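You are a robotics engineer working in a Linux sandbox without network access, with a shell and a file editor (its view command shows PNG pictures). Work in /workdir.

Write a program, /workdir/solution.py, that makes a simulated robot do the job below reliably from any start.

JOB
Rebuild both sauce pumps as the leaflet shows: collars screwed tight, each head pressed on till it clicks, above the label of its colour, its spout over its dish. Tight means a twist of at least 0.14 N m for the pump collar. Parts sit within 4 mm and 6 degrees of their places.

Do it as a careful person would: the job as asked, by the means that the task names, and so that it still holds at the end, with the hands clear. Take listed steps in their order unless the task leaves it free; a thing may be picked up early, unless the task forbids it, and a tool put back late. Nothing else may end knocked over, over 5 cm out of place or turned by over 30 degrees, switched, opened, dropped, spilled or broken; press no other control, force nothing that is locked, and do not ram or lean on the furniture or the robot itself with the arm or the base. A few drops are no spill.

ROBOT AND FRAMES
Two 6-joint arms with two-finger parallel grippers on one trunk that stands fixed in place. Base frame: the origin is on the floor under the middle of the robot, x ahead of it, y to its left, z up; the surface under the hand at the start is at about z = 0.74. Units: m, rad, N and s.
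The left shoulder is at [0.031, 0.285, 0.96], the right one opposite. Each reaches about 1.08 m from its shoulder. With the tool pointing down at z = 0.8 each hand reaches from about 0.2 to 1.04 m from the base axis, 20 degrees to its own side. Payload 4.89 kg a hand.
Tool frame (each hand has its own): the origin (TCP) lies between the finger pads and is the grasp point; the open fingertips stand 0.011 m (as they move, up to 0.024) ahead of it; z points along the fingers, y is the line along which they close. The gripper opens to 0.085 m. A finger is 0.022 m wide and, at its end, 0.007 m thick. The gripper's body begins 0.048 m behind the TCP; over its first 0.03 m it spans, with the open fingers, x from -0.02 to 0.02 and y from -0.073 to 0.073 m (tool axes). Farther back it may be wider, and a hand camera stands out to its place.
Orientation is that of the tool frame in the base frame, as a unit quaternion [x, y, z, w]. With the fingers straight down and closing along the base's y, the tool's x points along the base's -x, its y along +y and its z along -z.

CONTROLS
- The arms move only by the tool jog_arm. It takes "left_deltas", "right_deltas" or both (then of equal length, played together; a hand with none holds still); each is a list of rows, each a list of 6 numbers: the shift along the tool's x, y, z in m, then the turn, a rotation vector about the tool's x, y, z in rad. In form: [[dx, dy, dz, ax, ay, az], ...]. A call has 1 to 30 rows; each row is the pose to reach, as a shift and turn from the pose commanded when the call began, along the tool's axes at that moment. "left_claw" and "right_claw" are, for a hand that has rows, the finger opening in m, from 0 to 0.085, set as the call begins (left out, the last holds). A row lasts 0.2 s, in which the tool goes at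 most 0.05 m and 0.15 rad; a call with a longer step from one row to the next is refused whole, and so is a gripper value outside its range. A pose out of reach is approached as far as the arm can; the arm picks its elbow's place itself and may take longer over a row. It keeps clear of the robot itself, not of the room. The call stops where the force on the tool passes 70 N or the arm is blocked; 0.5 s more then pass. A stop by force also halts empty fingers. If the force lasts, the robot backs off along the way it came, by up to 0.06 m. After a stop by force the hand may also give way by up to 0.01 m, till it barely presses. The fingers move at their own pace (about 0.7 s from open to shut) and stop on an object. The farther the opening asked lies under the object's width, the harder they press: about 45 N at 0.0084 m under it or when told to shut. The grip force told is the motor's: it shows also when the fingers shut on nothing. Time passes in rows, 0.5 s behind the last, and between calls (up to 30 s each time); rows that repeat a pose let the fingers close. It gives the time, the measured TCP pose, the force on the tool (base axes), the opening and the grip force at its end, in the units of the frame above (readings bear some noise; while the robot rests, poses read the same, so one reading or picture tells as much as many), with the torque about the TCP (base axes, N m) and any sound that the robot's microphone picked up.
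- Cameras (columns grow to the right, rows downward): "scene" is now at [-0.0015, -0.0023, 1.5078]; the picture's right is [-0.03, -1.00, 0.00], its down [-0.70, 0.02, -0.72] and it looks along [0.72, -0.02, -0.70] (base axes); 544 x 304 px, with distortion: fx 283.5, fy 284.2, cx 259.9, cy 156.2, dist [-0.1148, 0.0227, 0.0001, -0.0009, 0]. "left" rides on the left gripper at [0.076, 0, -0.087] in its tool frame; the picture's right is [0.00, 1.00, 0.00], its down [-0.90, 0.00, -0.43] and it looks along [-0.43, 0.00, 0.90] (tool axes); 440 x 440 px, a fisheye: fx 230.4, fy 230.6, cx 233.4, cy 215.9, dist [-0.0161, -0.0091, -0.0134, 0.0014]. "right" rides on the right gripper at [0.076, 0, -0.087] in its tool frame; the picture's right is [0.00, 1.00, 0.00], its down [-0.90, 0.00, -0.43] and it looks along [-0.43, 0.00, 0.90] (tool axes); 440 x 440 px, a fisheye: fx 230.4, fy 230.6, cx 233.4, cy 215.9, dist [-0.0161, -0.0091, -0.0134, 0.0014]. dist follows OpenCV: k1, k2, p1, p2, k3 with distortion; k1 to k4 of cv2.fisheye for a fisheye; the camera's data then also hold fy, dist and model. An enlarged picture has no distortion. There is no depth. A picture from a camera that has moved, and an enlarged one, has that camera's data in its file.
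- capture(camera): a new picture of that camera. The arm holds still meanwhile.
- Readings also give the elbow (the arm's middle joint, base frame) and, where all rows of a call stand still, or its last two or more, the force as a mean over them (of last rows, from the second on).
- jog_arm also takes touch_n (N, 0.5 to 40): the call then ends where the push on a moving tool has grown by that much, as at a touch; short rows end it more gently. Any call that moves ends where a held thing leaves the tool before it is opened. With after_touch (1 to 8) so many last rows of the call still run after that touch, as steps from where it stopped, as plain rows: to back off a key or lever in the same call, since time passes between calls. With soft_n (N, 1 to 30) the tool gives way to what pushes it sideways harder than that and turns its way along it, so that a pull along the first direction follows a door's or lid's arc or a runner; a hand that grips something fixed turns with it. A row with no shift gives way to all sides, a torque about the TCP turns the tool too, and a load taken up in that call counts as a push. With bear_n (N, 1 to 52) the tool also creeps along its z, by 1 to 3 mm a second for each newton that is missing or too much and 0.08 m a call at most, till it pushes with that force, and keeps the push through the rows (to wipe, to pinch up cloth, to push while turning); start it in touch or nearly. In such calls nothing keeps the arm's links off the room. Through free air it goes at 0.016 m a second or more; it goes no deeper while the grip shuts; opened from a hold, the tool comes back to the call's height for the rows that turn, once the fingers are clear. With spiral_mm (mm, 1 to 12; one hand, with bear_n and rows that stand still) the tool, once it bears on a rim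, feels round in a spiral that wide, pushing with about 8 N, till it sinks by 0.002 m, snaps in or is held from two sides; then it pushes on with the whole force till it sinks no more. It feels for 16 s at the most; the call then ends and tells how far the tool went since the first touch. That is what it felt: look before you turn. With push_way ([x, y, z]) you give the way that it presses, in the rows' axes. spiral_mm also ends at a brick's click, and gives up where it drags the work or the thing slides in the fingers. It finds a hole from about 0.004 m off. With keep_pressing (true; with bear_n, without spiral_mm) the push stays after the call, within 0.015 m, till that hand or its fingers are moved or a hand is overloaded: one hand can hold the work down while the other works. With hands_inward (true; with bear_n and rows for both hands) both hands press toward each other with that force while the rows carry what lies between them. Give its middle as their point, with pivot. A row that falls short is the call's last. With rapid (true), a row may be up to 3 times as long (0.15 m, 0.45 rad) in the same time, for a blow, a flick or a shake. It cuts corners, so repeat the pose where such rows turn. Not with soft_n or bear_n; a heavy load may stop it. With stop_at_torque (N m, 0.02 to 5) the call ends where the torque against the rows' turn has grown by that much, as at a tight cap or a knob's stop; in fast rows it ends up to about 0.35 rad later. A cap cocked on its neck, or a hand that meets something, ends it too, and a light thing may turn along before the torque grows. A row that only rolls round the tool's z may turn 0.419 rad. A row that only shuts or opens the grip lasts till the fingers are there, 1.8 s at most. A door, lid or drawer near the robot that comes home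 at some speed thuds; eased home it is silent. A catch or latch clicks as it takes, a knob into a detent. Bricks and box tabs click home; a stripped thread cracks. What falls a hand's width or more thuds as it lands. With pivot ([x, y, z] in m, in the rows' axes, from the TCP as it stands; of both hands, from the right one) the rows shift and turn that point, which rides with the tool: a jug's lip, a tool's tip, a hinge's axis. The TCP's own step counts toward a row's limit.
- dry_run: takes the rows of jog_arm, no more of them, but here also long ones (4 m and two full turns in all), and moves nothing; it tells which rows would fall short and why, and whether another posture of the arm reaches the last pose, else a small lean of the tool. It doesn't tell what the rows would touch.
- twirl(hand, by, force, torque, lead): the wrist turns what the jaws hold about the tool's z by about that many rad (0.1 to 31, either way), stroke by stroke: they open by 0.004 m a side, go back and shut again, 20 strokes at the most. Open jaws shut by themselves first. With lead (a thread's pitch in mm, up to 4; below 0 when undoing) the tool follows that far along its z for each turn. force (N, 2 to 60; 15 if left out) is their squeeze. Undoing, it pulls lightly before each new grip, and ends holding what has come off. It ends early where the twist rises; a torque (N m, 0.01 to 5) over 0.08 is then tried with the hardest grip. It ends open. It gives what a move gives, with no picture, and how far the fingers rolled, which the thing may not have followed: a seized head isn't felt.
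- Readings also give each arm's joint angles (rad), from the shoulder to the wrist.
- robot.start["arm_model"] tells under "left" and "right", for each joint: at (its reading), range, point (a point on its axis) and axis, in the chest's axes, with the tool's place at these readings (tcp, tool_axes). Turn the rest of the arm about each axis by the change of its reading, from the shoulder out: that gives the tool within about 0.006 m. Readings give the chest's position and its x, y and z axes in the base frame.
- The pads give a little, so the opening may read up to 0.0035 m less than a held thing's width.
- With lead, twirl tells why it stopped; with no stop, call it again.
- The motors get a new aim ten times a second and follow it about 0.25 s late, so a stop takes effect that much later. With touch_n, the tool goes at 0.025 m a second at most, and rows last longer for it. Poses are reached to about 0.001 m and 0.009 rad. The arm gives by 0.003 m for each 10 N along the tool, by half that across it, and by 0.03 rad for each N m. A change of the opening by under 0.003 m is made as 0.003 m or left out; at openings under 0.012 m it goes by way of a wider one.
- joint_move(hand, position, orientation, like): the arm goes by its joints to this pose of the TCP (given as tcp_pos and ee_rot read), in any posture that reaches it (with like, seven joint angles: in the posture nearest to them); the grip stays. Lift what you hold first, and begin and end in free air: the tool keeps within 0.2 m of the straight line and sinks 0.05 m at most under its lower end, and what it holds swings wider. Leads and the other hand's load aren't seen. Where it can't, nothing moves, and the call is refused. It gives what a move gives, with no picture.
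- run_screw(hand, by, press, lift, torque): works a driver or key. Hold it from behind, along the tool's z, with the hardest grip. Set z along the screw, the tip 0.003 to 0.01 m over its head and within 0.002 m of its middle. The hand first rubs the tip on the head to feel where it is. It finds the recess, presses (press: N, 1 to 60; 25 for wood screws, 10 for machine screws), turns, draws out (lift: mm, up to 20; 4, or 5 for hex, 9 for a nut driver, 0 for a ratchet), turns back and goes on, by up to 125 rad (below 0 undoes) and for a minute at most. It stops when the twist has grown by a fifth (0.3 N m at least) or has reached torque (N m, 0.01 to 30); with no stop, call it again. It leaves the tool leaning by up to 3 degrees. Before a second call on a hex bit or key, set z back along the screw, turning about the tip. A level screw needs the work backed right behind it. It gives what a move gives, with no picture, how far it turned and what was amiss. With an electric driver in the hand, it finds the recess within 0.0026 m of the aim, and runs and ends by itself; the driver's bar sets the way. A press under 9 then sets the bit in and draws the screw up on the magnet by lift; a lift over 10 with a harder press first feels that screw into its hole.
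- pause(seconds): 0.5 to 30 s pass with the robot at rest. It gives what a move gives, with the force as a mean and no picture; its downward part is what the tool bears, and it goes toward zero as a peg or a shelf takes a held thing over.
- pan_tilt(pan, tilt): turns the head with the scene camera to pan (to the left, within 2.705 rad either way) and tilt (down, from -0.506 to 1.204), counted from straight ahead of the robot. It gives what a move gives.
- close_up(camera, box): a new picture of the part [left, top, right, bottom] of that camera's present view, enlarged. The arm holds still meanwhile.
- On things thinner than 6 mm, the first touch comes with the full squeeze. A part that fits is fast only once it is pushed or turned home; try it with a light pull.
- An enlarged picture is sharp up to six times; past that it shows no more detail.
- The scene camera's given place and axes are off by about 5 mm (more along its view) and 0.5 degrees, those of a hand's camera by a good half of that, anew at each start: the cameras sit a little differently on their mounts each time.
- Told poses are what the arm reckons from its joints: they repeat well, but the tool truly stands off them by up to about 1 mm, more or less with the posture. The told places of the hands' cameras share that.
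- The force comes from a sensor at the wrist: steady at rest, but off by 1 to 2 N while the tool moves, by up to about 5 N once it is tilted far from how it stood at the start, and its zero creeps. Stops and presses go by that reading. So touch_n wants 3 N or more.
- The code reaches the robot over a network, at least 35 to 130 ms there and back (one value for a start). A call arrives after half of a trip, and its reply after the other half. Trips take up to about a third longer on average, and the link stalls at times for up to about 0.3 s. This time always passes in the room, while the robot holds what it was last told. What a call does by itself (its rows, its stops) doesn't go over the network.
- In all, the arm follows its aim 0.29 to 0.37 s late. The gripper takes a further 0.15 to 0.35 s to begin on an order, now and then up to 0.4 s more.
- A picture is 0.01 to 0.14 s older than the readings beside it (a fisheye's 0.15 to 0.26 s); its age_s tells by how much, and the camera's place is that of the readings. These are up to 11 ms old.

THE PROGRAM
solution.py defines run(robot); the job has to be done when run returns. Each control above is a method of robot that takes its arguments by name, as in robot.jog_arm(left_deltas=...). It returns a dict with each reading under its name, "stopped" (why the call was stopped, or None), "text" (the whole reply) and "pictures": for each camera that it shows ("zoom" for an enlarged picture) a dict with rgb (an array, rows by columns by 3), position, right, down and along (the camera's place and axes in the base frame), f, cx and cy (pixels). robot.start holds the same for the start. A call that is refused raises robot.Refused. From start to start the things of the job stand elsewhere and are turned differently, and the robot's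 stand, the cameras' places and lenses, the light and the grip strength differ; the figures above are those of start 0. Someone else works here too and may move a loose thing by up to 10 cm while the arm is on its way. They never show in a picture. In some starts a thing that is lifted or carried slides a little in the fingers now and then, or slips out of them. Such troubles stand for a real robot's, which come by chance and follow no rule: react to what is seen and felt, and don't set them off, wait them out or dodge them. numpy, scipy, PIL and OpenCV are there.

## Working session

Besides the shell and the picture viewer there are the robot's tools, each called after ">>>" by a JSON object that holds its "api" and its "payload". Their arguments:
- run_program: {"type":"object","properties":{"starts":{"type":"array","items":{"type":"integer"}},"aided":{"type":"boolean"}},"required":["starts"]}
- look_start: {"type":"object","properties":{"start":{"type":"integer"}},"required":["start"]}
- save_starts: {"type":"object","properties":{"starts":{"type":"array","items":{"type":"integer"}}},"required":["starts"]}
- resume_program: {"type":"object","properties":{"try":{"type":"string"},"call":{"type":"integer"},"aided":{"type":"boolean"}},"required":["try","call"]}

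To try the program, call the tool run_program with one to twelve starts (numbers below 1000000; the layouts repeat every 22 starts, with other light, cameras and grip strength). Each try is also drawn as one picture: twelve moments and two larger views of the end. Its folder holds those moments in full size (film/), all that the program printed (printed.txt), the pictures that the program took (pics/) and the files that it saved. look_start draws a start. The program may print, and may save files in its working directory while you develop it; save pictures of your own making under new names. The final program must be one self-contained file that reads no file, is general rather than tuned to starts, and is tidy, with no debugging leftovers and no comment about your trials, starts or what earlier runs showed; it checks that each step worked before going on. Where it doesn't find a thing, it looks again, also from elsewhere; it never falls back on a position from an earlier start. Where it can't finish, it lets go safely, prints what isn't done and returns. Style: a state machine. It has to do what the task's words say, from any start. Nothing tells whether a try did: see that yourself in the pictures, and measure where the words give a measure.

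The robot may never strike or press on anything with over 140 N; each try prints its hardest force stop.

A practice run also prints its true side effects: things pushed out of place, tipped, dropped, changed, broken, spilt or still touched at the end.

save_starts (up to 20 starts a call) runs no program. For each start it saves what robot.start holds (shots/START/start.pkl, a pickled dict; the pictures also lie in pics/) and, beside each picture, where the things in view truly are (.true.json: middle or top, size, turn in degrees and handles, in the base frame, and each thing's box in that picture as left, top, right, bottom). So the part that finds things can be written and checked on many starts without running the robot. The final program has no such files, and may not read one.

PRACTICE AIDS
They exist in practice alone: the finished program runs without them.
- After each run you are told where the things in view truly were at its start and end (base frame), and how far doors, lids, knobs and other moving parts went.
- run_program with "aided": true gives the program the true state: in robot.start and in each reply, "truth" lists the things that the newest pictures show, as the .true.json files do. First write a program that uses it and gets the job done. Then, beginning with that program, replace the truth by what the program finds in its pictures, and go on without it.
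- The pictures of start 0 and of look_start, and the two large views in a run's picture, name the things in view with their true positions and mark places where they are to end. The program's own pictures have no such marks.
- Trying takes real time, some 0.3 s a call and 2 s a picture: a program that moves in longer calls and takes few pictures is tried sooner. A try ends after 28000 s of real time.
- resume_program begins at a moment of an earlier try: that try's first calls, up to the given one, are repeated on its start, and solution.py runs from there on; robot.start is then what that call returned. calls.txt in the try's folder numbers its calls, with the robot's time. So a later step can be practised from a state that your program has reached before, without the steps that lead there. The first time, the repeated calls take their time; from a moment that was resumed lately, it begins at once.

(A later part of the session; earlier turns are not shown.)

>>> {"api": "run_program", "payload": {"starts": [0,1,2,3,4,5,6,7,8,9], "aided": true}}

```text
start 0: the program ran to its end; ended at 98 s after 102 calls; force stops 0; side effects: none; picture: runs/010_start0/film.png
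truly, at the start (base frame, m): twin pump stand middle [0.827, -0.039, 0.792], turned 85.0 degrees; pump lid middle [0.972, 0.196, 0.753], turned 162.0 degrees; pump barrel middle [0.826, 0.341, 0.809], turned 117.0 degrees; valve ball middle [0.957, 0.394, 0.748], turned -33.0 degrees; pump spring middle [0.617, 0.144, 0.765], turned -178.0 degrees; pump piston middle [0.886, 0.43, 0.784], turned 105.0 degrees; drip dish middle [0.695, 0.213, 0.748], turned -59.0 degrees; pump lid middle [0.942, -0.292, 0.753], turned 76.0 degrees; pump barrel middle [0.725, -0.225, 0.801], turned 87.0 degrees; valve ball middle [0.653, -0.18, 0.748], turned 65.0 degrees; pump spring middle [0.783, -0.544, 0.765], turned -2.0 degrees; pump piston middle [0.967, -0.455, 0.785], turned -1.0 degrees; drip dish middle [0.645, -0.418, 0.748], turned 5.0 degrees; pump collar middle [0.667, -0.047, 0.748], turned -62.0 degrees; cream pump head middle [0.715, 0.412, 0.763], turned -94.0 degrees; pump collar middle [0.807, -0.252, 0.748], turned 35.0 degrees
truly, at the end (base frame, m): twin pump stand middle [0.827, -0.039, 0.792], turned 85.0 degrees; pump lid middle [0.972, 0.196, 0.753], turned 162.0 degrees; pump barrel middle [0.826, 0.341, 0.809], turned 117.0 degrees; valve ball middle [0.957, 0.394, 0.748], turned -33.0 degrees; pump spring middle [0.617, 0.144, 0.765], turned -178.0 degrees; pump piston middle [0.886, 0.43, 0.784], turned 105.0 degrees; drip dish middle [0.695, 0.213, 0.748], turned -59.0 degrees; pump lid middle [0.942, -0.292, 0.753], turned 76.0 degrees; pump barrel middle [0.725, -0.225, 0.801], turned 87.0 degrees; valve ball middle [0.653, -0.18, 0.748], turned 65.0 degrees; pump spring middle [0.783, -0.544, 0.765], turned -2.0 degrees; pump piston middle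 [0.967, -0.455, 0.785], turned -1.0 degrees; drip dish middle [0.645, -0.418, 0.748], turned 5.0 degrees; pump collar middle [0.667, -0.047, 0.748], turned -62.0 degrees; cream pump head middle [0.715, 0.412, 0.763], turned -94.0 degrees; pump collar middle [0.807, -0.252, 0.748], turned 35.0 degrees
wall 77

start 1: the program ran to its end; ended at 104 s after 102 calls; force stops 0; side effects: none; picture: runs/010_start1/film.png
truly, at the start (base frame, m): twin pump stand middle [0.802, -0.141, 0.792], turned -85.0 degrees; pump lid middle [0.864, 0.089, 0.753], turned 79.0 degrees; pump barrel middle [0.997, 0.254, 0.801], turned 33.0 degrees; valve ball middle [0.925, 0.272, 0.748], turned -168.0 degrees; pump spring middle [0.741, 0.199, 0.773], turned -4.0 degrees; pump piston middle [0.635, 0.171, 0.784], turned -14.0 degrees; drip dish middle [0.632, -0.178, 0.748], turned -28.0 degrees; pump lid middle [0.897, -0.375, 0.753], turned 24.0 degrees; pump barrel middle [1.027, -0.426, 0.801], turned -20.0 degrees; valve ball middle [0.793, -0.335, 0.748], turned -150.0 degrees; pump spring middle [0.843, -0.58, 0.765], turned 130.0 degrees; pump piston middle [0.706, -0.582, 0.785], turned 141.0 degrees; drip dish middle [0.629, 0.018, 0.748], turned -167.0 degrees; pump collar middle [0.88, 0.344, 0.748], turned 131.0 degrees; cream pump head middle [0.725, 0.347, 0.763], turned -154.0 degrees; pump collar middle [0.712, -0.342, 0.748], turned -177.0 degrees
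truly, at the end (base frame, m): twin pump stand middle [0.802, -0.141, 0.792], turned -85.0 degrees; pump lid middle [0.864, 0.089, 0.753], turned 79.0 degrees; pump barrel middle [0.997, 0.254, 0.801], turned 33.0 degrees; valve ball middle [0.925, 0.272, 0.748], turned -168.0 degrees; pump spring middle [0.741, 0.199, 0.773], turned -4.0 degrees; pump piston middle [0.635, 0.171, 0.784], turned -14.0 degrees; drip dish middle [0.632, -0.178, 0.748], turned -28.0 degrees; pump lid middle [0.897, -0.375, 0.753], turned 24.0 degrees; pump barrel middle [1.027, -0.426, 0.801], turned -20.0 degrees; valve ball middle [0.793, -0.335, 0.748], turned -150.0 degrees; pump spring middle [0.843, -0.58, 0.765], turned 130.0 degrees; pump piston middle [0.706, -0.582, 0.785], turned 141.0 degrees; drip dish middle [0.629, 0.018, 0.748], turned -167.0 degrees; pump collar middle [0.88, 0.344, 0.748], turned 131.0 degrees; cream pump head middle [0.725, 0.347, 0.763], turned -154.0 degrees; pump collar middle [0.712, -0.342, 0.748], turned -177.0 degrees
wall 81

start 2: the program ran to its end; ended at 102 s after 102 calls; force stops 0; side effects: none; picture: runs/010_start2/film.png
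truly, at the start (base frame, m): twin pump stand middle [0.878, 0.039, 0.792], turned 85.0 degrees; pump lid middle [0.849, 0.256, 0.753], turned -89.0 degrees; pump barrel middle [1.018, 0.355, 0.801], turned -37.0 degrees; valve ball middle [0.679, 0.186, 0.748], turned -158.0 degrees; pump spring middle [0.674, 0.312, 0.751], turned 149.0 degrees; pump piston middle [1.01, 0.198, 0.784], turned 115.0 degrees; drip dish middle [0.697, 0.132, 0.748], turned -4.0 degrees; pump lid middle [0.936, -0.188, 0.753], turned 31.0 degrees; pump barrel middle [0.898, -0.423, 0.801], turned -17.0 degrees; valve ball middle [0.74, -0.157, 0.748], turned 72.0 degrees; pump spring middle [0.631, -0.177, 0.765], turned 73.0 degrees; pump piston middle [0.972, -0.328, 0.785], turned 91.0 degrees; drip dish middle [0.811, -0.151, 0.748], turned 178.0 degrees; pump collar middle [0.672, 0.259, 0.748], turned -151.0 degrees; cream pump head middle [0.738, 0.511, 0.763], turned 120.0 degrees; pump collar middle [0.651, -0.041, 0.748], turned -131.0 degrees
truly, at the end (base frame, m): twin pump stand middle [0.878, 0.039, 0.792], turned 85.0 degrees; pump lid middle [0.849, 0.256, 0.753], turned -89.0 degrees; pump barrel middle [1.018, 0.355, 0.801], turned -37.0 degrees; valve ball middle [0.679, 0.186, 0.748], turned -158.0 degrees; pump spring middle [0.674, 0.312, 0.751], turned 149.0 degrees; pump piston middle [1.01, 0.198, 0.784], turned 115.0 degrees; drip dish middle [0.697, 0.132, 0.748], turned -4.0 degrees; pump lid middle [0.936, -0.188, 0.753], turned 31.0 degrees; pump barrel middle [0.898, -0.423, 0.801], turned -17.0 degrees; valve ball middle [0.74, -0.157, 0.748], turned 72.0 degrees; pump spring middle [0.631, -0.177, 0.765], turned 73.0 degrees; pump piston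 middle [0.972, -0.328, 0.785], turned 91.0 degrees; drip dish middle [0.811, -0.151, 0.748], turned 178.0 degrees; pump collar middle [0.672, 0.259, 0.748], turned -151.0 degrees; cream pump head middle [0.738, 0.511, 0.763], turned 120.0 degrees; pump collar middle [0.651, -0.041, 0.748], turned -131.0 degrees
wall 81

start 3: the program ran to its end; ended at 99 s after 102 calls; force stops 0; side effects: none; picture: runs/010_start3/film.png
truly, at the start (base frame, m): twin pump stand middle [0.839, -0.074, 0.792], turned -82.0 degrees; pump lid middle [0.799, 0.182, 0.753], turned 0.0 degrees; pump barrel middle [0.918, 0.138, 0.801], turned 103.0 degrees; valve ball middle [0.618, 0.368, 0.748], turned -23.0 degrees; pump spring middle [0.658, 0.164, 0.765], turned -43.0 degrees; pump piston middle [0.699, 0.108, 0.784], turned -71.0 degrees; drip dish middle [0.616, -0.228, 0.748], turned 4.0 degrees; pump lid middle [0.863, -0.283, 0.753], turned 99.0 degrees; pump barrel middle [0.943, -0.536, 0.801], turned -156.0 degrees; valve ball middle [0.834, -0.393, 0.756], turned 58.0 degrees; pump spring middle [0.631, -0.162, 0.765], turned -114.0 degrees; pump piston middle [0.697, -0.288, 0.785], turned -89.0 degrees; drip dish middle [0.665, -0.355, 0.748], turned -15.0 degrees; pump collar middle [0.938, 0.209, 0.748], turned -123.0 degrees; cream pump head middle [0.674, 0.285, 0.765], turned 99.0 degrees; pump collar middle [0.65, -0.069, 0.748], turned -117.0 degrees
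truly, at the end (base frame, m): twin pump stand middle [0.839, -0.074, 0.792], turned -82.0 degrees; pump lid middle [0.799, 0.182, 0.753], turned 0.0 degrees; pump barrel middle [0.918, 0.138, 0.801], turned 103.0 degrees; valve ball middle [0.618, 0.368, 0.748], turned -23.0 degrees; pump spring middle [0.658, 0.164, 0.765], turned -43.0 degrees; pump piston middle [0.699, 0.108, 0.784], turned -71.0 degrees; drip dish middle [0.616, -0.228, 0.748], turned 4.0 degrees; pump lid middle [0.863, -0.283, 0.753], turned 99.0 degrees; pump barrel middle [0.943, -0.536, 0.801], turned -156.0 degrees; valve ball middle [0.834, -0.393, 0.756], turned 58.0 degrees; pump spring middle [0.631, -0.162, 0.765], turned -114.0 degrees; pump piston middle [0.697, -0.288, 0.785], turned -89.0 degrees; drip dish middle [0.665, -0.355, 0.748], turned -15.0 degrees; pump collar middle [0.938, 0.209, 0.748], turned -123.0 degrees; cream pump head middle [0.674, 0.285, 0.765], turned 99.0 degrees; pump collar middle [0.65, -0.069, 0.748], turned -117.0 degrees
wall 78

start 4: the program ran to its end; ended at 98 s after 102 calls; force stops 0; side effects: none; picture: runs/010_start4/film.png
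truly, at the start (base frame, m): twin pump stand middle [0.844, 0.057, 0.792], turned -80.0 degrees; pump lid middle [0.841, 0.271, 0.753], turned -82.0 degrees; pump barrel middle [0.957, 0.333, 0.801], turned 136.0 degrees; valve ball middle [0.598, 0.316, 0.748], turned -103.0 degrees; pump spring middle [0.781, 0.532, 0.765], turned -51.0 degrees; pump piston middle [0.748, 0.411, 0.792], turned -105.0 degrees; drip dish middle [0.647, 0.07, 0.748], turned 92.0 degrees; pump lid middle [0.818, -0.153, 0.753], turned -88.0 degrees; pump barrel middle [0.697, -0.426, 0.801], turned -29.0 degrees; valve ball middle [0.89, -0.243, 0.756], turned -163.0 degrees; pump spring middle [1.052, -0.294, 0.765], turned -110.0 degrees; pump piston middle [0.888, -0.418, 0.785], turned 70.0 degrees; drip dish middle [0.628, -0.021, 0.748], turned -12.0 degrees; pump collar middle [0.67, 0.22, 0.748], turned 45.0 degrees; cream pump head middle [0.677, 0.332, 0.763], turned 21.0 degrees; pump collar middle [0.64, 0.143, 0.748], turned 74.0 degrees
truly, at the end (base frame, m): twin pump stand middle [0.844, 0.057, 0.792], turned -80.0 degrees; pump lid middle [0.841, 0.271, 0.753], turned -82.0 degrees; pump barrel middle [0.957, 0.333, 0.801], turned 136.0 degrees; valve ball middle [0.598, 0.316, 0.748], turned -103.0 degrees; pump spring middle [0.781, 0.532, 0.765], turned -51.0 degrees; pump piston middle [0.748, 0.411, 0.792], turned -105.0 degrees; drip dish middle [0.647, 0.07, 0.748], turned 92.0 degrees; pump lid middle [0.818, -0.153, 0.753], turned -88.0 degrees; pump barrel middle [0.697, -0.426, 0.801], turned -29.0 degrees; valve ball middle [0.89, -0.243, 0.756], turned -163.0 degrees; pump spring middle [1.052, -0.294, 0.765], turned -110.0 degrees; pump piston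 middle [0.888, -0.418, 0.785], turned 70.0 degrees; drip dish middle [0.628, -0.021, 0.748], turned -12.0 degrees; pump collar middle [0.67, 0.22, 0.748], turned 45.0 degrees; cream pump head middle [0.677, 0.332, 0.763], turned 21.0 degrees; pump collar middle [0.64, 0.143, 0.748], turned 74.0 degrees
wall 79

start 5: the program ran to its end; ended at 111 s after 108 calls; force stops 0; side effects: none; picture: runs/010_start5/film.png
truly, at the start (base frame, m): twin pump stand middle [0.828, 0.036, 0.792], turned -97.0 degrees; pump lid middle [0.86, 0.28, 0.753], turned -89.0 degrees; pump barrel middle [0.948, 0.421, 0.801], turned 97.0 degrees; pump spring middle [0.689, 0.295, 0.765], turned 103.0 degrees; pump piston middle [0.82, 0.533, 0.749], turned -3.0 degrees; drip dish middle [0.637, 0.124, 0.748], turned 142.0 degrees; pump lid middle [1.02, -0.244, 0.753], turned -74.0 degrees; pump barrel middle [0.77, -0.13, 0.801], turned 10.0 degrees; pump spring middle [0.842, -0.247, 0.773], turned -58.0 degrees; pump piston middle [0.624, -0.229, 0.785], turned -27.0 degrees; drip dish middle [0.761, -0.219, 0.748], turned 34.0 degrees; pump collar middle [0.743, 0.233, 0.748], turned -162.0 degrees; cream pump head middle [0.631, 0.392, 0.763], turned -21.0 degrees; pump collar middle [0.647, -0.008, 0.748], turned 41.0 degrees; red pump head middle [0.719, -0.251, 0.771], turned -100.0 degrees
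truly, at the end (base frame, m): twin pump stand middle [0.828, 0.036, 0.792], turned -97.0 degrees; pump lid middle [0.86, 0.28, 0.753], turned -89.0 degrees; pump barrel middle [0.948, 0.421, 0.801], turned 97.0 degrees; pump spring middle [0.689, 0.295, 0.765], turned 103.0 degrees; pump piston middle [0.82, 0.533, 0.749], turned -3.0 degrees; drip dish middle [0.637, 0.124, 0.748], turned 142.0 degrees; pump lid middle [1.02, -0.244, 0.753], turned -74.0 degrees; pump barrel middle [0.77, -0.13, 0.801], turned 10.0 degrees; pump spring middle [0.842, -0.247, 0.773], turned -58.0 degrees; pump piston middle [0.624, -0.229, 0.785], turned -27.0 degrees; drip dish middle [0.761, -0.219, 0.748], turned 34.0 degrees; pump collar middle [0.743, 0.233, 0.748], turned -162.0 degrees; cream pump head middle [0.631, 0.392, 0.763], turned -21.0 degrees; pump collar middle [0.647, -0.008, 0.748], turned 41.0 degrees; red pump head middle [0.719, -0.251, 0.771], turned -100.0 degrees
wall 87

start 6: the program ran to its end; ended at 100 s after 102 calls; force stops 0; side effects: none; picture: runs/010_start6/film.png
truly, at the start (base frame, m): twin pump stand middle [0.843, 0.04, 0.792], turned -95.0 degrees; pump lid middle [0.85, 0.27, 0.753], turned -96.0 degrees; pump barrel middle [0.627, 0.08, 0.801], turned -60.0 degrees; valve ball middle [0.633, 0.179, 0.748], turned -90.0 degrees; pump spring middle [1.077, 0.211, 0.765], turned -66.0 degrees; pump piston middle [0.76, 0.519, 0.784], turned 174.0 degrees; drip dish middle [0.573, 0.256, 0.748], turned 60.0 degrees; pump lid middle [0.962, -0.182, 0.753], turned -6.0 degrees; pump barrel middle [0.626, -0.262, 0.801], turned -27.0 degrees; valve ball middle [0.648, -0.119, 0.748], turned 63.0 degrees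; pump spring middle [1.039, -0.344, 0.765], turned 40.0 degrees; pump piston middle [0.934, -0.417, 0.785], turned 172.0 degrees; drip dish middle [0.638, -0.008, 0.748], turned -115.0 degrees; pump collar middle [0.67, 0.285, 0.748], turned -41.0 degrees; cream pump head middle [0.621, 0.399, 0.753], turned -85.0 degrees; pump collar middle [0.86, -0.125, 0.748], turned -162.0 degrees
truly, at the end (base frame, m): twin pump stand middle [0.843, 0.04, 0.792], turned -95.0 degrees; pump lid middle [0.85, 0.27, 0.753], turned -96.0 degrees; pump barrel middle [0.627, 0.08, 0.801], turned -60.0 degrees; valve ball middle [0.633, 0.179, 0.748], turned -90.0 degrees; pump spring middle [1.077, 0.211, 0.765], turned -66.0 degrees; pump piston middle [0.76, 0.519, 0.784], turned 174.0 degrees; drip dish middle [0.573, 0.256, 0.748], turned 60.0 degrees; pump lid middle [0.962, -0.182, 0.753], turned -6.0 degrees; pump barrel middle [0.626, -0.262, 0.801], turned -27.0 degrees; valve ball middle [0.648, -0.119, 0.748], turned 63.0 degrees; pump spring middle [1.039, -0.344, 0.765], turned 40.0 degrees; pump piston middle [0.934, -0.417, 0.785], turned 172.0 degrees; drip dish middle [0.638, -0.008, 0.748], turned -115.0 degrees; pump collar middle [0.67, 0.285, 0.748], turned -41.0 degrees; cream pump head middle [0.621, 0.399, 0.753], turned -85.0 degrees; pump collar middle [0.86, -0.125, 0.748], turned -162.0 degrees
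wall 78

start 7: the program ran to its end; ended at 109 s after 104 calls; force stops 0; side effects: none; picture: runs/010_start7/film.png
truly, at the start (base frame, m): twin pump stand middle [0.816, -0.016, 0.792], turned -88.0 degrees; pump lid middle [0.94, 0.2, 0.753], turned 1.0 degrees; pump barrel middle [0.632, 0.181, 0.801], turned -83.0 degrees; valve ball middle [0.769, 0.159, 0.748], turned 179.0 degrees; pump spring middle [0.944, 0.333, 0.751], turned -116.0 degrees; pump piston middle [0.992, 0.37, 0.784], turned -123.0 degrees; drip dish middle [0.643, 0.063, 0.748], turned 43.0 degrees; pump lid middle [0.903, -0.219, 0.753], turned -104.0 degrees; pump barrel middle [0.654, -0.339, 0.801], turned -119.0 degrees; pump spring middle [0.606, -0.028, 0.765], turned -54.0 degrees; pump piston middle [0.658, -0.477, 0.785], turned 150.0 degrees; drip dish middle [0.662, -0.183, 0.748], turned -53.0 degrees; pump collar middle [0.757, 0.445, 0.748], turned -155.0 degrees; cream pump head middle [0.754, 0.428, 0.765], turned -54.0 degrees; pump collar middle [0.922, -0.4, 0.748], turned -97.0 degrees; red pump head middle [0.982, -0.322, 0.763], turned 91.0 degrees
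truly, at the end (base frame, m): twin pump stand middle [0.816, -0.016, 0.792], turned -88.0 degrees; pump lid middle [0.94, 0.2, 0.753], turned 1.0 degrees; pump barrel middle [0.632, 0.181, 0.801], turned -83.0 degrees; valve ball middle [0.769, 0.159, 0.748], turned 179.0 degrees; pump spring middle [0.944, 0.333, 0.751], turned -116.0 degrees; pump piston middle [0.992, 0.37, 0.784], turned -123.0 degrees; drip dish middle [0.643, 0.063, 0.748], turned 43.0 degrees; pump lid middle [0.903, -0.219, 0.753], turned -104.0 degrees; pump barrel middle [0.654, -0.339, 0.801], turned -119.0 degrees; pump spring middle [0.606, -0.028, 0.765], turned -54.0 degrees; pump piston middle [0.658, -0.477, 0.785], turned 150.0 degrees; drip dish middle [0.662, -0.183, 0.748], turned -53.0 degrees; pump collar middle [0.757, 0.445, 0.748], turned -155.0 degrees; cream pump head middle [0.754, 0.428, 0.765], turned -54.0 degrees; pump collar middle [0.922, -0.4, 0.748], turned -97.0 degrees; red pump head middle [0.982, -0.322, 0.763], turned 91.0 degrees
wall 82

start 8: the program ran to its end; ended at 95 s after 102 calls; force stops 0; side effects: none; picture: runs/010_start8/film.png
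truly, at the start (base frame, m): twin pump stand middle [0.9, 0.049, 0.792], turned -82.0 degrees; pump lid middle [0.962, 0.28, 0.753], turned -57.0 degrees; pump barrel middle [0.722, 0.138, 0.801], turned 105.0 degrees; valve ball middle [0.907, 0.53, 0.748], turned 145.0 degrees; pump spring middle [0.735, 0.302, 0.765], turned 32.0 degrees; pump piston middle [0.988, 0.401, 0.784], turned -116.0 degrees; drip dish middle [0.628, 0.271, 0.748], turned -79.0 degrees; pump lid middle [0.914, -0.169, 0.753], turned 104.0 degrees; pump barrel middle [0.887, -0.423, 0.801], turned 132.0 degrees; valve ball middle [0.619, -0.218, 0.748], turned 136.0 degrees; pump spring middle [0.656, -0.41, 0.765], turned 98.0 degrees; pump piston middle [0.853, -0.308, 0.792], turned 139.0 degrees; drip dish middle [0.732, -0.204, 0.748], turned 116.0 degrees; pump collar middle [0.709, 0.239, 0.748], turned 22.0 degrees; cream pump head middle [0.756, 0.481, 0.765], turned 14.0 degrees; pump collar middle [0.731, -0.413, 0.748], turned -114.0 degrees
truly, at the end (base frame, m): twin pump stand middle [0.9, 0.049, 0.792], turned -82.0 degrees; pump lid middle [0.962, 0.28, 0.753], turned -57.0 degrees; pump barrel middle [0.722, 0.138, 0.801], turned 105.0 degrees; valve ball middle [0.907, 0.53, 0.748], turned 145.0 degrees; pump spring middle [0.735, 0.302, 0.765], turned 32.0 degrees; pump piston middle [0.988, 0.401, 0.784], turned -116.0 degrees; drip dish middle [0.628, 0.271, 0.748], turned -79.0 degrees; pump lid middle [0.914, -0.169, 0.753], turned 104.0 degrees; pump barrel middle [0.887, -0.423, 0.801], turned 132.0 degrees; valve ball middle [0.619, -0.218, 0.748], turned 136.0 degrees; pump spring middle [0.656, -0.41, 0.765], turned 98.0 degrees; pump piston middle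 [0.853, -0.308, 0.792], turned 139.0 degrees; drip dish middle [0.732, -0.204, 0.748], turned 116.0 degrees; pump collar middle [0.709, 0.239, 0.748], turned 22.0 degrees; cream pump head middle [0.756, 0.481, 0.765], turned 14.0 degrees; pump collar middle [0.731, -0.413, 0.748], turned -114.0 degrees
wall 76

start 9: the program ran to its end; ended at 113 s after 108 calls; force stops 0; side effects: none; picture: runs/010_start9/film.png
truly, at the start (base frame, m): twin pump stand middle [0.82, 0.14, 0.792], turned 90.0 degrees; pump lid middle [0.754, 0.362, 0.753], turned 58.0 degrees; pump barrel middle [0.759, 0.519, 0.809], turned 81.0 degrees; pump spring middle [0.644, 0.518, 0.765], turned 56.0 degrees; pump piston middle [0.672, 0.622, 0.784], turned -135.0 degrees; drip dish middle [0.729, -0.046, 0.748], turned -104.0 degrees; pump lid middle [0.845, -0.072, 0.753], turned 97.0 degrees; pump barrel middle [0.983, -0.132, 0.801], turned 57.0 degrees; pump spring middle [0.973, 0.069, 0.765], turned -159.0 degrees; pump piston middle [0.795, -0.197, 0.792], turned 95.0 degrees; drip dish middle [0.635, 0.029, 0.748], turned -125.0 degrees; pump collar middle [0.622, 0.359, 0.748], turned -3.0 degrees; cream pump head middle [0.864, 0.656, 0.763], turned -137.0 degrees; pump collar middle [0.799, -0.348, 0.748], turned 177.0 degrees; red pump head middle [0.681, -0.172, 0.771], turned -25.0 degrees
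truly, at the end (base frame, m): twin pump stand middle [0.82, 0.14, 0.792], turned 90.0 degrees; pump lid middle [0.754, 0.362, 0.753], turned 58.0 degrees; pump barrel middle [0.759, 0.519, 0.809], turned 81.0 degrees; pump spring middle [0.644, 0.518, 0.765], turned 56.0 degrees; pump piston middle [0.672, 0.622, 0.784], turned -135.0 degrees; drip dish middle [0.729, -0.046, 0.748], turned -104.0 degrees; pump lid middle [0.845, -0.072, 0.753], turned 97.0 degrees; pump barrel middle [0.983, -0.132, 0.801], turned 57.0 degrees; pump spring middle [0.973, 0.069, 0.765], turned -159.0 degrees; pump piston middle [0.795, -0.197, 0.792], turned 95.0 degrees; drip dish middle [0.635, 0.029, 0.748], turned -125.0 degrees; pump collar middle [0.622, 0.359, 0.748], turned -3.0 degrees; cream pump head middle [0.864, 0.656, 0.763], turned -137.0 degrees; pump collar middle [0.799, -0.348, 0.748], turned 177.0 degrees; red pump head middle [0.681, -0.172, 0.771], turned -25.0 degrees
wall 86
```

>>> {"api": "run_program", "payload": {"starts": [10,11,12,13,14,15,16,17,18,19], "aided": true}}

```text
start 10: the program ran to its end; ended at 100 s after 102 calls; force stops 0; side effects: none; picture: runs/011_start10/film.png
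truly, at the start (base frame, m): twin pump stand middle [0.898, -0.009, 0.792], turned 95.0 degrees; pump lid middle [0.884, 0.189, 0.753], turned -84.0 degrees; pump barrel middle [0.844, 0.499, 0.801], turned 51.0 degrees; valve ball middle [0.623, 0.29, 0.748], turned 156.0 degrees; pump spring middle [0.985, 0.334, 0.765], turned -74.0 degrees; pump piston middle [0.804, 0.248, 0.749], turned -39.0 degrees; drip dish middle [0.706, 0.179, 0.748], turned -73.0 degrees; pump lid middle [0.945, -0.212, 0.753], turned -94.0 degrees; pump barrel middle [0.673, -0.465, 0.801], turned -158.0 degrees; valve ball middle [0.775, -0.19, 0.748], turned -157.0 degrees; pump spring middle [0.784, -0.468, 0.765], turned -18.0 degrees; pump piston middle [0.936, -0.336, 0.785], turned 55.0 degrees; drip dish middle [0.674, -0.131, 0.748], turned 26.0 degrees; pump collar middle [0.667, -0.027, 0.748], turned 52.0 degrees; cream pump head middle [0.686, 0.405, 0.771], turned -167.0 degrees; pump collar middle [0.641, -0.256, 0.748], turned -176.0 degrees
truly, at the end (base frame, m): twin pump stand middle [0.898, -0.009, 0.792], turned 95.0 degrees; pump lid middle [0.884, 0.189, 0.753], turned -84.0 degrees; pump barrel middle [0.844, 0.499, 0.801], turned 51.0 degrees; valve ball middle [0.623, 0.29, 0.748], turned 156.0 degrees; pump spring middle [0.985, 0.334, 0.765], turned -74.0 degrees; pump piston middle [0.804, 0.248, 0.749], turned -39.0 degrees; drip dish middle [0.706, 0.179, 0.748], turned -73.0 degrees; pump lid middle [0.945, -0.212, 0.753], turned -94.0 degrees; pump barrel middle [0.673, -0.465, 0.801], turned -158.0 degrees; valve ball middle [0.775, -0.19, 0.748], turned -157.0 degrees; pump spring middle [0.784, -0.468, 0.765], turned -18.0 degrees; pump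 piston middle [0.936, -0.336, 0.785], turned 55.0 degrees; drip dish middle [0.674, -0.131, 0.748], turned 26.0 degrees; pump collar middle [0.667, -0.027, 0.748], turned 52.0 degrees; cream pump head middle [0.686, 0.405, 0.771], turned -167.0 degrees; pump collar middle [0.641, -0.256, 0.748], turned -176.0 degrees
wall 80

start 11: the program ran to its end; ended at 95 s after 102 calls; force stops 0; side effects: none; picture: runs/011_start11/film.png
truly, at the start (base frame, m): twin pump stand middle [0.834, -0.1, 0.792], turned -90.0 degrees; pump lid middle [0.924, 0.098, 0.753], turned 82.0 degrees; pump barrel middle [1.032, 0.205, 0.801], turned -53.0 degrees; valve ball middle [0.974, 0.259, 0.748], turned 145.0 degrees; pump spring middle [0.944, 0.311, 0.765], turned -15.0 degrees; pump piston middle [0.723, 0.15, 0.784], turned 150.0 degrees; drip dish middle [0.654, 0.017, 0.748], turned 141.0 degrees; pump lid middle [0.822, -0.295, 0.753], turned -82.0 degrees; pump barrel middle [0.675, -0.376, 0.801], turned 88.0 degrees; valve ball middle [0.721, -0.29, 0.748], turned -60.0 degrees; pump spring middle [0.882, -0.544, 0.751], turned -172.0 degrees; pump piston middle [0.619, -0.384, 0.785], turned 164.0 degrees; drip dish middle [0.636, 0.115, 0.748], turned -4.0 degrees; pump collar middle [0.741, 0.356, 0.748], turned -72.0 degrees; cream pump head middle [0.746, 0.357, 0.766], turned 155.0 degrees; pump collar middle [0.664, -0.313, 0.748], turned -59.0 degrees
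truly, at the end (base frame, m): twin pump stand middle [0.834, -0.1, 0.792], turned -90.0 degrees; pump lid middle [0.924, 0.098, 0.753], turned 82.0 degrees; pump barrel middle [1.032, 0.205, 0.801], turned -53.0 degrees; valve ball middle [0.974, 0.259, 0.748], turned 145.0 degrees; pump spring middle [0.944, 0.311, 0.765], turned -15.0 degrees; pump piston middle [0.723, 0.15, 0.784], turned 150.0 degrees; drip dish middle [0.654, 0.017, 0.748], turned 141.0 degrees; pump lid middle [0.822, -0.295, 0.753], turned -82.0 degrees; pump barrel middle [0.675, -0.376, 0.801], turned 88.0 degrees; valve ball middle [0.721, -0.29, 0.748], turned -60.0 degrees; pump spring middle [0.882, -0.544, 0.751], turned -172.0 degrees; pump piston middle [0.619, -0.384, 0.785], turned 164.0 degrees; drip dish middle [0.636, 0.115, 0.748], turned -4.0 degrees; pump collar middle [0.741, 0.356, 0.748], turned -72.0 degrees; cream pump head middle [0.746, 0.357, 0.766], turned 155.0 degrees; pump collar middle [0.664, -0.313, 0.748], turned -59.0 degrees
wall 76

start 12: the program ran to its end; ended at 99 s after 104 calls; force stops 0; side effects: none; picture: runs/011_start12/film.png
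truly, at the start (base frame, m): twin pump stand middle [0.884, -0.075, 0.792], turned 4.0 degrees; pump lid middle [0.977, 0.13, 0.753], turned 13.0 degrees; pump barrel middle [0.69, 0.196, 0.801], turned -165.0 degrees; valve ball middle [0.747, 0.332, 0.748], turned -37.0 degrees; pump spring middle [0.875, 0.103, 0.765], turned 156.0 degrees; pump piston middle [0.932, 0.414, 0.784], turned -40.0 degrees; drip dish middle [0.703, -0.143, 0.748], turned -20.0 degrees; pump lid middle [0.917, -0.299, 0.753], turned -24.0 degrees; pump barrel middle [0.818, -0.44, 0.809], turned -74.0 degrees; pump spring middle [1.118, -0.394, 0.765], turned 22.0 degrees; pump piston middle [0.799, -0.605, 0.785], turned -13.0 degrees; drip dish middle [0.791, 0.112, 0.748], turned 131.0 degrees; pump collar middle [0.705, 0.093, 0.748], turned 9.0 degrees; cream pump head middle [0.743, 0.274, 0.765], turned 90.0 degrees; pump collar middle [0.728, -0.566, 0.748], turned 1.0 degrees; red pump head middle [0.74, -0.3, 0.763], turned -136.0 degrees
truly, at the end (base frame, m): twin pump stand middle [0.884, -0.075, 0.792], turned 4.0 degrees; pump lid middle [0.977, 0.13, 0.753], turned 13.0 degrees; pump barrel middle [0.69, 0.196, 0.801], turned -165.0 degrees; pump spring middle [0.875, 0.103, 0.765], turned 156.0 degrees; pump piston middle [0.932, 0.414, 0.784], turned -40.0 degrees; drip dish middle [0.703, -0.143, 0.748], turned -20.0 degrees; pump lid middle [0.917, -0.299, 0.753], turned -24.0 degrees; pump barrel middle [0.818, -0.44, 0.809], turned -74.0 degrees; pump spring middle [1.118, -0.394, 0.765], turned 22.0 degrees; pump piston middle [0.799, -0.605, 0.785], turned -13.0 degrees; drip dish middle [0.791, 0.112, 0.748], turned 131.0 degrees; pump collar middle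 [0.705, 0.093, 0.748], turned 9.0 degrees; cream pump head middle [0.743, 0.274, 0.765], turned 90.0 degrees; pump collar middle [0.728, -0.566, 0.748], turned 1.0 degrees; red pump head middle [0.74, -0.3, 0.763], turned -136.0 degrees
wall 79

start 13: the program ran to its end; ended at 98 s after 102 calls; force stops 0; side effects: none; picture: runs/011_start13/film.png
truly, at the start (base frame, m): twin pump stand middle [0.907, 0.087, 0.792], turned 95.0 degrees; pump lid middle [0.968, 0.368, 0.753], turned -165.0 degrees; pump barrel middle [0.743, 0.566, 0.801], turned 148.0 degrees; valve ball middle [0.629, 0.191, 0.748], turned -18.0 degrees; pump spring middle [0.759, 0.466, 0.773], turned 108.0 degrees; pump piston middle [0.662, 0.295, 0.784], turned 144.0 degrees; drip dish middle [0.803, -0.11, 0.748], turned 172.0 degrees; pump lid middle [0.75, -0.464, 0.753], turned -111.0 degrees; pump barrel middle [0.743, 0.006, 0.801], turned -149.0 degrees; valve ball middle [0.675, -0.216, 0.748], turned -2.0 degrees; pump spring middle [0.747, -0.216, 0.751], turned -8.0 degrees; pump piston middle [0.887, -0.128, 0.784], turned 151.0 degrees; drip dish middle [0.683, -0.157, 0.748], turned 93.0 degrees; pump collar middle [0.729, 0.203, 0.748], turned -173.0 degrees; cream pump head middle [0.881, 0.254, 0.763], turned -87.0 degrees; pump collar middle [0.671, 0.063, 0.748], turned 47.0 degrees
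truly, at the end (base frame, m): twin pump stand middle [0.907, 0.087, 0.792], turned 95.0 degrees; pump lid middle [0.968, 0.368, 0.753], turned -165.0 degrees; pump barrel middle [0.743, 0.566, 0.801], turned 148.0 degrees; valve ball middle [0.629, 0.191, 0.748], turned -18.0 degrees; pump spring middle [0.759, 0.466, 0.773], turned 108.0 degrees; pump piston middle [0.662, 0.295, 0.784], turned 144.0 degrees; drip dish middle [0.803, -0.11, 0.748], turned 172.0 degrees; pump lid middle [0.75, -0.464, 0.753], turned -111.0 degrees; pump barrel middle [0.743, 0.006, 0.801], turned -149.0 degrees; valve ball middle [0.675, -0.216, 0.748], turned -2.0 degrees; pump spring middle [0.747, -0.216, 0.751], turned -8.0 degrees; pump piston middle [0.887, -0.128, 0.784], turned 151.0 degrees; drip dish middle [0.683, -0.157, 0.748], turned 93.0 degrees; pump collar middle [0.729, 0.203, 0.748], turned -173.0 degrees; cream pump head middle [0.881, 0.254, 0.763], turned -87.0 degrees; pump collar middle [0.671, 0.063, 0.748], turned 47.0 degrees
wall 77

start 14: the program ran to its end; ended at 99 s after 104 calls; force stops 0; side effects: none; picture: runs/011_start14/film.png
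truly, at the start (base frame, m): twin pump stand middle [0.9, -0.143, 0.792], turned 20.0 degrees; pump lid middle [0.826, 0.086, 0.753], turned -90.0 degrees; pump barrel middle [0.755, 0.299, 0.801], turned -164.0 degrees; valve ball middle [0.682, 0.066, 0.748], turned -39.0 degrees; pump spring middle [0.639, 0.121, 0.765], turned -11.0 degrees; pump piston middle [0.604, 0.214, 0.784], turned -179.0 degrees; drip dish middle [0.65, -0.075, 0.748], turned -138.0 degrees; pump lid middle [0.838, -0.366, 0.753], turned -76.0 degrees; pump barrel middle [1.04, -0.476, 0.801], turned -93.0 degrees; pump spring middle [0.717, -0.271, 0.765], turned -114.0 degrees; pump piston middle [1.031, -0.414, 0.785], turned -117.0 degrees; drip dish middle [0.694, -0.198, 0.748], turned -170.0 degrees; pump collar middle [0.687, 0.307, 0.748], turned 37.0 degrees; cream pump head middle [0.953, 0.308, 0.763], turned 125.0 degrees; pump collar middle [0.64, -0.37, 0.748], turned 45.0 degrees; red pump head middle [0.629, -0.581, 0.763], turned 7.0 degrees
truly, at the end (base frame, m): twin pump stand middle [0.9, -0.143, 0.792], turned 20.0 degrees; pump lid middle [0.826, 0.086, 0.753], turned -90.0 degrees; pump barrel middle [0.755, 0.299, 0.801], turned -164.0 degrees; valve ball middle [0.682, 0.066, 0.748], turned -39.0 degrees; pump spring middle [0.639, 0.121, 0.765], turned -11.0 degrees; pump piston middle [0.604, 0.214, 0.784], turned -179.0 degrees; drip dish middle [0.65, -0.075, 0.748], turned -138.0 degrees; pump lid middle [0.838, -0.366, 0.753], turned -76.0 degrees; pump barrel middle [1.04, -0.476, 0.801], turned -93.0 degrees; valve ball middle [0.984, -0.534, 0.748], turned 12.0 degrees; pump spring middle [0.717, -0.271, 0.765], turned -114.0 degrees; pump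 piston middle [1.031, -0.414, 0.785], turned -117.0 degrees; drip dish middle [0.694, -0.198, 0.748], turned -170.0 degrees; pump collar middle [0.687, 0.307, 0.748], turned 37.0 degrees; cream pump head middle [0.953, 0.308, 0.763], turned 125.0 degrees; pump collar middle [0.64, -0.37, 0.748], turned 45.0 degrees
wall 80

start 15: the program ran to its end; ended at 102 s after 104 calls; force stops 0; side effects: none; picture: runs/011_start15/film.png
truly, at the start (base frame, m): twin pump stand middle [0.867, 0.005, 0.792], turned -9.0 degrees; pump lid middle [0.895, 0.529, 0.753], turned -40.0 degrees; pump barrel middle [0.964, 0.196, 0.801], turned -58.0 degrees; pump spring middle [0.972, 0.25, 0.765], turned 159.0 degrees; pump piston middle [0.845, 0.162, 0.784], turned 16.0 degrees; drip dish middle [0.638, 0.125, 0.748], turned 45.0 degrees; pump lid middle [0.802, -0.211, 0.753], turned -96.0 degrees; pump barrel middle [0.804, -0.35, 0.809], turned -56.0 degrees; valve ball middle [0.622, -0.262, 0.748], turned 24.0 degrees; pump spring middle [0.648, -0.399, 0.751], turned 89.0 degrees; pump piston middle [1.06, -0.231, 0.784], turned -81.0 degrees; drip dish middle [0.684, -0.235, 0.748], turned 17.0 degrees; pump collar middle [0.751, 0.476, 0.748], turned 92.0 degrees; cream pump head middle [0.777, 0.303, 0.771], turned 34.0 degrees; pump collar middle [0.627, 0.021, 0.748], turned -112.0 degrees; red pump head middle [0.674, -0.119, 0.763], turned 175.0 degrees
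truly, at the end (base frame, m): twin pump stand middle [0.867, 0.005, 0.792], turned -9.0 degrees; pump lid middle [0.895, 0.529, 0.753], turned -40.0 degrees; pump barrel middle [0.964, 0.196, 0.801], turned -58.0 degrees; pump spring middle [0.972, 0.25, 0.765], turned 159.0 degrees; pump piston middle [0.845, 0.162, 0.784], turned 16.0 degrees; drip dish middle [0.638, 0.125, 0.748], turned 45.0 degrees; pump lid middle [0.802, -0.211, 0.753], turned -96.0 degrees; pump barrel middle [0.804, -0.35, 0.809], turned -56.0 degrees; valve ball middle [0.622, -0.262, 0.748], turned 24.0 degrees; pump spring middle [0.648, -0.399, 0.751], turned 89.0 degrees; pump piston middle [1.06, -0.231, 0.784], turned -81.0 degrees; drip dish middle [0.684, -0.235, 0.748], turned 17.0 degrees; pump collar middle [0.751, 0.476, 0.748], turned 92.0 degrees; cream pump head middle [0.777, 0.303, 0.771], turned 34.0 degrees; pump collar middle [0.627, 0.021, 0.748], turned -112.0 degrees; red pump head middle [0.674, -0.119, 0.763], turned 175.0 degrees
wall 79

start 16: the program ran to its end; ended at 98 s after 102 calls; force stops 0; side effects: none; picture: runs/011_start16/film.png
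truly, at the start (base frame, m): twin pump stand middle [0.916, -0.083, 0.792], turned 171.0 degrees; pump lid middle [0.902, 0.115, 0.753], turned -92.0 degrees; pump barrel middle [0.676, 0.17, 0.801], turned -35.0 degrees; valve ball middle [0.688, 0.295, 0.748], turned 87.0 degrees; pump spring middle [0.771, 0.232, 0.773], turned 8.0 degrees; pump piston middle [0.827, 0.258, 0.792], turned 157.0 degrees; drip dish middle [0.732, -0.1, 0.748], turned 71.0 degrees; pump lid middle [0.934, -0.306, 0.753], turned 41.0 degrees; pump barrel middle [0.721, -0.427, 0.801], turned 145.0 degrees; valve ball middle [0.805, -0.233, 0.748], turned -87.0 degrees; pump spring middle [0.852, -0.593, 0.765], turned 177.0 degrees; pump piston middle [0.742, -0.585, 0.784], turned -35.0 degrees; drip dish middle [0.783, 0.1, 0.748], turned 35.0 degrees; pump collar middle [1.087, 0.212, 0.748], turned 104.0 degrees; cream pump head middle [0.722, 0.364, 0.763], turned -93.0 degrees; pump collar middle [0.688, -0.294, 0.748], turned -149.0 degrees
truly, at the end (base frame, m): twin pump stand middle [0.916, -0.083, 0.792], turned 171.0 degrees; pump lid middle [0.902, 0.115, 0.753], turned -92.0 degrees; pump barrel middle [0.676, 0.17, 0.801], turned -35.0 degrees; valve ball middle [0.688, 0.295, 0.748], turned 87.0 degrees; pump spring middle [0.771, 0.232, 0.773], turned 8.0 degrees; pump piston middle [0.827, 0.258, 0.792], turned 157.0 degrees; drip dish middle [0.732, -0.1, 0.748], turned 71.0 degrees; pump lid middle [0.934, -0.306, 0.753], turned 41.0 degrees; pump barrel middle [0.721, -0.427, 0.801], turned 145.0 degrees; valve ball middle [0.805, -0.233, 0.748], turned -87.0 degrees; pump spring middle [0.852, -0.593, 0.765], turned 177.0 degrees; pump piston middle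 [0.742, -0.585, 0.784], turned -35.0 degrees; drip dish middle [0.783, 0.1, 0.748], turned 35.0 degrees; pump collar middle [1.087, 0.212, 0.748], turned 104.0 degrees; cream pump head middle [0.722, 0.364, 0.763], turned -93.0 degrees; pump collar middle [0.688, -0.294, 0.748], turned -149.0 degrees
wall 77

start 17: the program ran to its end; ended at 95 s after 102 calls; force stops 0; side effects: none; picture: runs/011_start17/film.png
truly, at the start (base frame, m): twin pump stand middle [0.852, -0.044, 0.792], turned -93.0 degrees; pump lid middle [0.998, 0.359, 0.753], turned 162.0 degrees; pump barrel middle [0.817, 0.19, 0.801], turned -62.0 degrees; valve ball middle [0.798, 0.4, 0.748], turned -135.0 degrees; pump spring middle [0.829, 0.246, 0.773], turned -65.0 degrees; pump piston middle [0.901, 0.173, 0.784], turned 163.0 degrees; drip dish middle [0.677, -0.021, 0.748], turned -128.0 degrees; pump lid middle [0.832, -0.259, 0.753], turned -90.0 degrees; pump barrel middle [0.961, -0.34, 0.801], turned -113.0 degrees; valve ball middle [0.654, -0.434, 0.748], turned -39.0 degrees; pump spring middle [0.819, -0.347, 0.773], turned -23.0 degrees; pump piston middle [0.68, -0.13, 0.785], turned -30.0 degrees; drip dish middle [0.664, 0.089, 0.748], turned -164.0 degrees; pump collar middle [0.691, 0.209, 0.748], turned -149.0 degrees; cream pump head middle [0.703, 0.35, 0.765], turned 23.0 degrees; pump collar middle [0.943, -0.257, 0.748], turned 135.0 degrees
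truly, at the end (base frame, m): twin pump stand middle [0.852, -0.044, 0.792], turned -93.0 degrees; pump lid middle [0.998, 0.359, 0.753], turned 162.0 degrees; pump barrel middle [0.817, 0.19, 0.801], turned -62.0 degrees; valve ball middle [0.798, 0.4, 0.748], turned -135.0 degrees; pump spring middle [0.829, 0.246, 0.773], turned -65.0 degrees; pump piston middle [0.901, 0.173, 0.784], turned 163.0 degrees; drip dish middle [0.677, -0.021, 0.748], turned -128.0 degrees; pump lid middle [0.832, -0.259, 0.753], turned -90.0 degrees; pump barrel middle [0.961, -0.34, 0.801], turned -113.0 degrees; valve ball middle [0.654, -0.434, 0.748], turned -39.0 degrees; pump spring middle [0.819, -0.347, 0.773], turned -23.0 degrees; pump piston middle [0.68, -0.13, 0.785], turned -30.0 degrees; drip dish middle [0.664, 0.089, 0.748], turned -164.0 degrees; pump collar middle [0.691, 0.209, 0.748], turned -149.0 degrees; cream pump head middle [0.703, 0.35, 0.765], turned 23.0 degrees; pump collar middle [0.943, -0.257, 0.748], turned 135.0 degrees
wall 77

start 18: the program ran to its end; ended at 99 s after 102 calls; force stops 0; side effects: none; picture: runs/011_start18/film.png
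truly, at the start (base frame, m): twin pump stand middle [0.891, 0.036, 0.792], turned -173.0 degrees; pump lid middle [0.816, 0.265, 0.753], turned -10.0 degrees; pump barrel middle [0.801, 0.51, 0.801], turned 4.0 degrees; valve ball middle [0.634, 0.402, 0.748], turned -141.0 degrees; pump spring middle [0.752, 0.406, 0.773], turned -2.0 degrees; pump piston middle [0.96, 0.466, 0.784], turned -40.0 degrees; drip dish middle [0.679, 0.098, 0.748], turned -71.0 degrees; pump lid middle [0.89, -0.163, 0.753], turned -91.0 degrees; pump barrel middle [0.685, -0.12, 0.801], turned 48.0 degrees; valve ball middle [0.838, -0.435, 0.748], turned -106.0 degrees; pump spring middle [0.648, -0.337, 0.765], turned 29.0 degrees; pump piston middle [1.065, -0.354, 0.785], turned -152.0 degrees; drip dish middle [0.611, -0.007, 0.748], turned 15.0 degrees; pump collar middle [0.647, 0.235, 0.748], turned 120.0 degrees; cream pump head middle [0.728, 0.521, 0.763], turned -179.0 degrees; pump collar middle [0.699, -0.203, 0.748], turned 71.0 degrees
truly, at the end (base frame, m): twin pump stand middle [0.891, 0.036, 0.792], turned -173.0 degrees; pump lid middle [0.816, 0.265, 0.753], turned -10.0 degrees; pump barrel middle [0.801, 0.51, 0.801], turned 4.0 degrees; valve ball middle [0.634, 0.402, 0.748], turned -141.0 degrees; pump spring middle [0.752, 0.406, 0.773], turned -2.0 degrees; pump piston middle [0.96, 0.466, 0.784], turned -40.0 degrees; drip dish middle [0.679, 0.098, 0.748], turned -71.0 degrees; pump lid middle [0.89, -0.163, 0.753], turned -91.0 degrees; pump barrel middle [0.685, -0.12, 0.801], turned 48.0 degrees; valve ball middle [0.838, -0.435, 0.748], turned -106.0 degrees; pump spring middle [0.648, -0.337, 0.765], turned 29.0 degrees; pump piston middle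 [1.065, -0.354, 0.785], turned -152.0 degrees; drip dish middle [0.611, -0.007, 0.748], turned 15.0 degrees; pump collar middle [0.647, 0.235, 0.748], turned 120.0 degrees; cream pump head middle [0.728, 0.521, 0.763], turned -179.0 degrees; pump collar middle [0.699, -0.203, 0.748], turned 71.0 degrees
wall 79

start 19: the program ran to its end; ended at 110 s after 108 calls; force stops 0; side effects: none; picture: runs/011_start19/film.png
truly, at the start (base frame, m): twin pump stand middle [0.886, -0.023, 0.792], turned -155.0 degrees; pump lid middle [0.915, 0.212, 0.753], turned -95.0 degrees; pump barrel middle [0.821, 0.481, 0.801], turned -1.0 degrees; pump spring middle [0.69, 0.184, 0.765], turned -95.0 degrees; pump piston middle [0.617, 0.252, 0.784], turned 51.0 degrees; drip dish middle [0.674, -0.043, 0.748], turned -28.0 degrees; pump lid middle [0.816, -0.239, 0.753], turned -93.0 degrees; pump barrel middle [0.658, -0.463, 0.801], turned -30.0 degrees; pump spring middle [0.879, -0.434, 0.765], turned -72.0 degrees; pump piston middle [0.966, -0.459, 0.785], turned -145.0 degrees; drip dish middle [0.661, -0.374, 0.748], turned 105.0 degrees; pump collar middle [0.757, 0.183, 0.748], turned -44.0 degrees; cream pump head middle [0.963, 0.323, 0.763], turned 77.0 degrees; pump collar middle [0.67, 0.097, 0.748], turned -103.0 degrees; red pump head middle [0.621, -0.188, 0.763], turned -143.0 degrees
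truly, at the end (base frame, m): twin pump stand middle [0.886, -0.023, 0.792], turned -155.0 degrees; pump lid middle [0.915, 0.212, 0.753], turned -95.0 degrees; pump barrel middle [0.821, 0.481, 0.801], turned -1.0 degrees; valve ball middle [0.663, 0.346, 0.748], turned 9.0 degrees; pump spring middle [0.69, 0.184, 0.765], turned -95.0 degrees; pump piston middle [0.617, 0.252, 0.784], turned 51.0 degrees; drip dish middle [0.674, -0.043, 0.748], turned -28.0 degrees; pump lid middle [0.816, -0.239, 0.753], turned -93.0 degrees; pump barrel middle [0.658, -0.463, 0.801], turned -30.0 degrees; valve ball middle [0.976, -0.375, 0.748], turned -162.0 degrees; pump spring middle [0.879, -0.434, 0.765], turned -72.0 degrees; pump piston middle [0.966, -0.459, 0.785], turned -145.0 degrees; drip dish middle [0.661, -0.374, 0.748], turned 105.0 degrees; pump collar middle [0.757, 0.183, 0.748], turned -44.0 degrees; cream pump head middle [0.963, 0.323, 0.763], turned 77.0 degrees; pump collar middle [0.67, 0.097, 0.748], turned -103.0 degrees
wall 85
```

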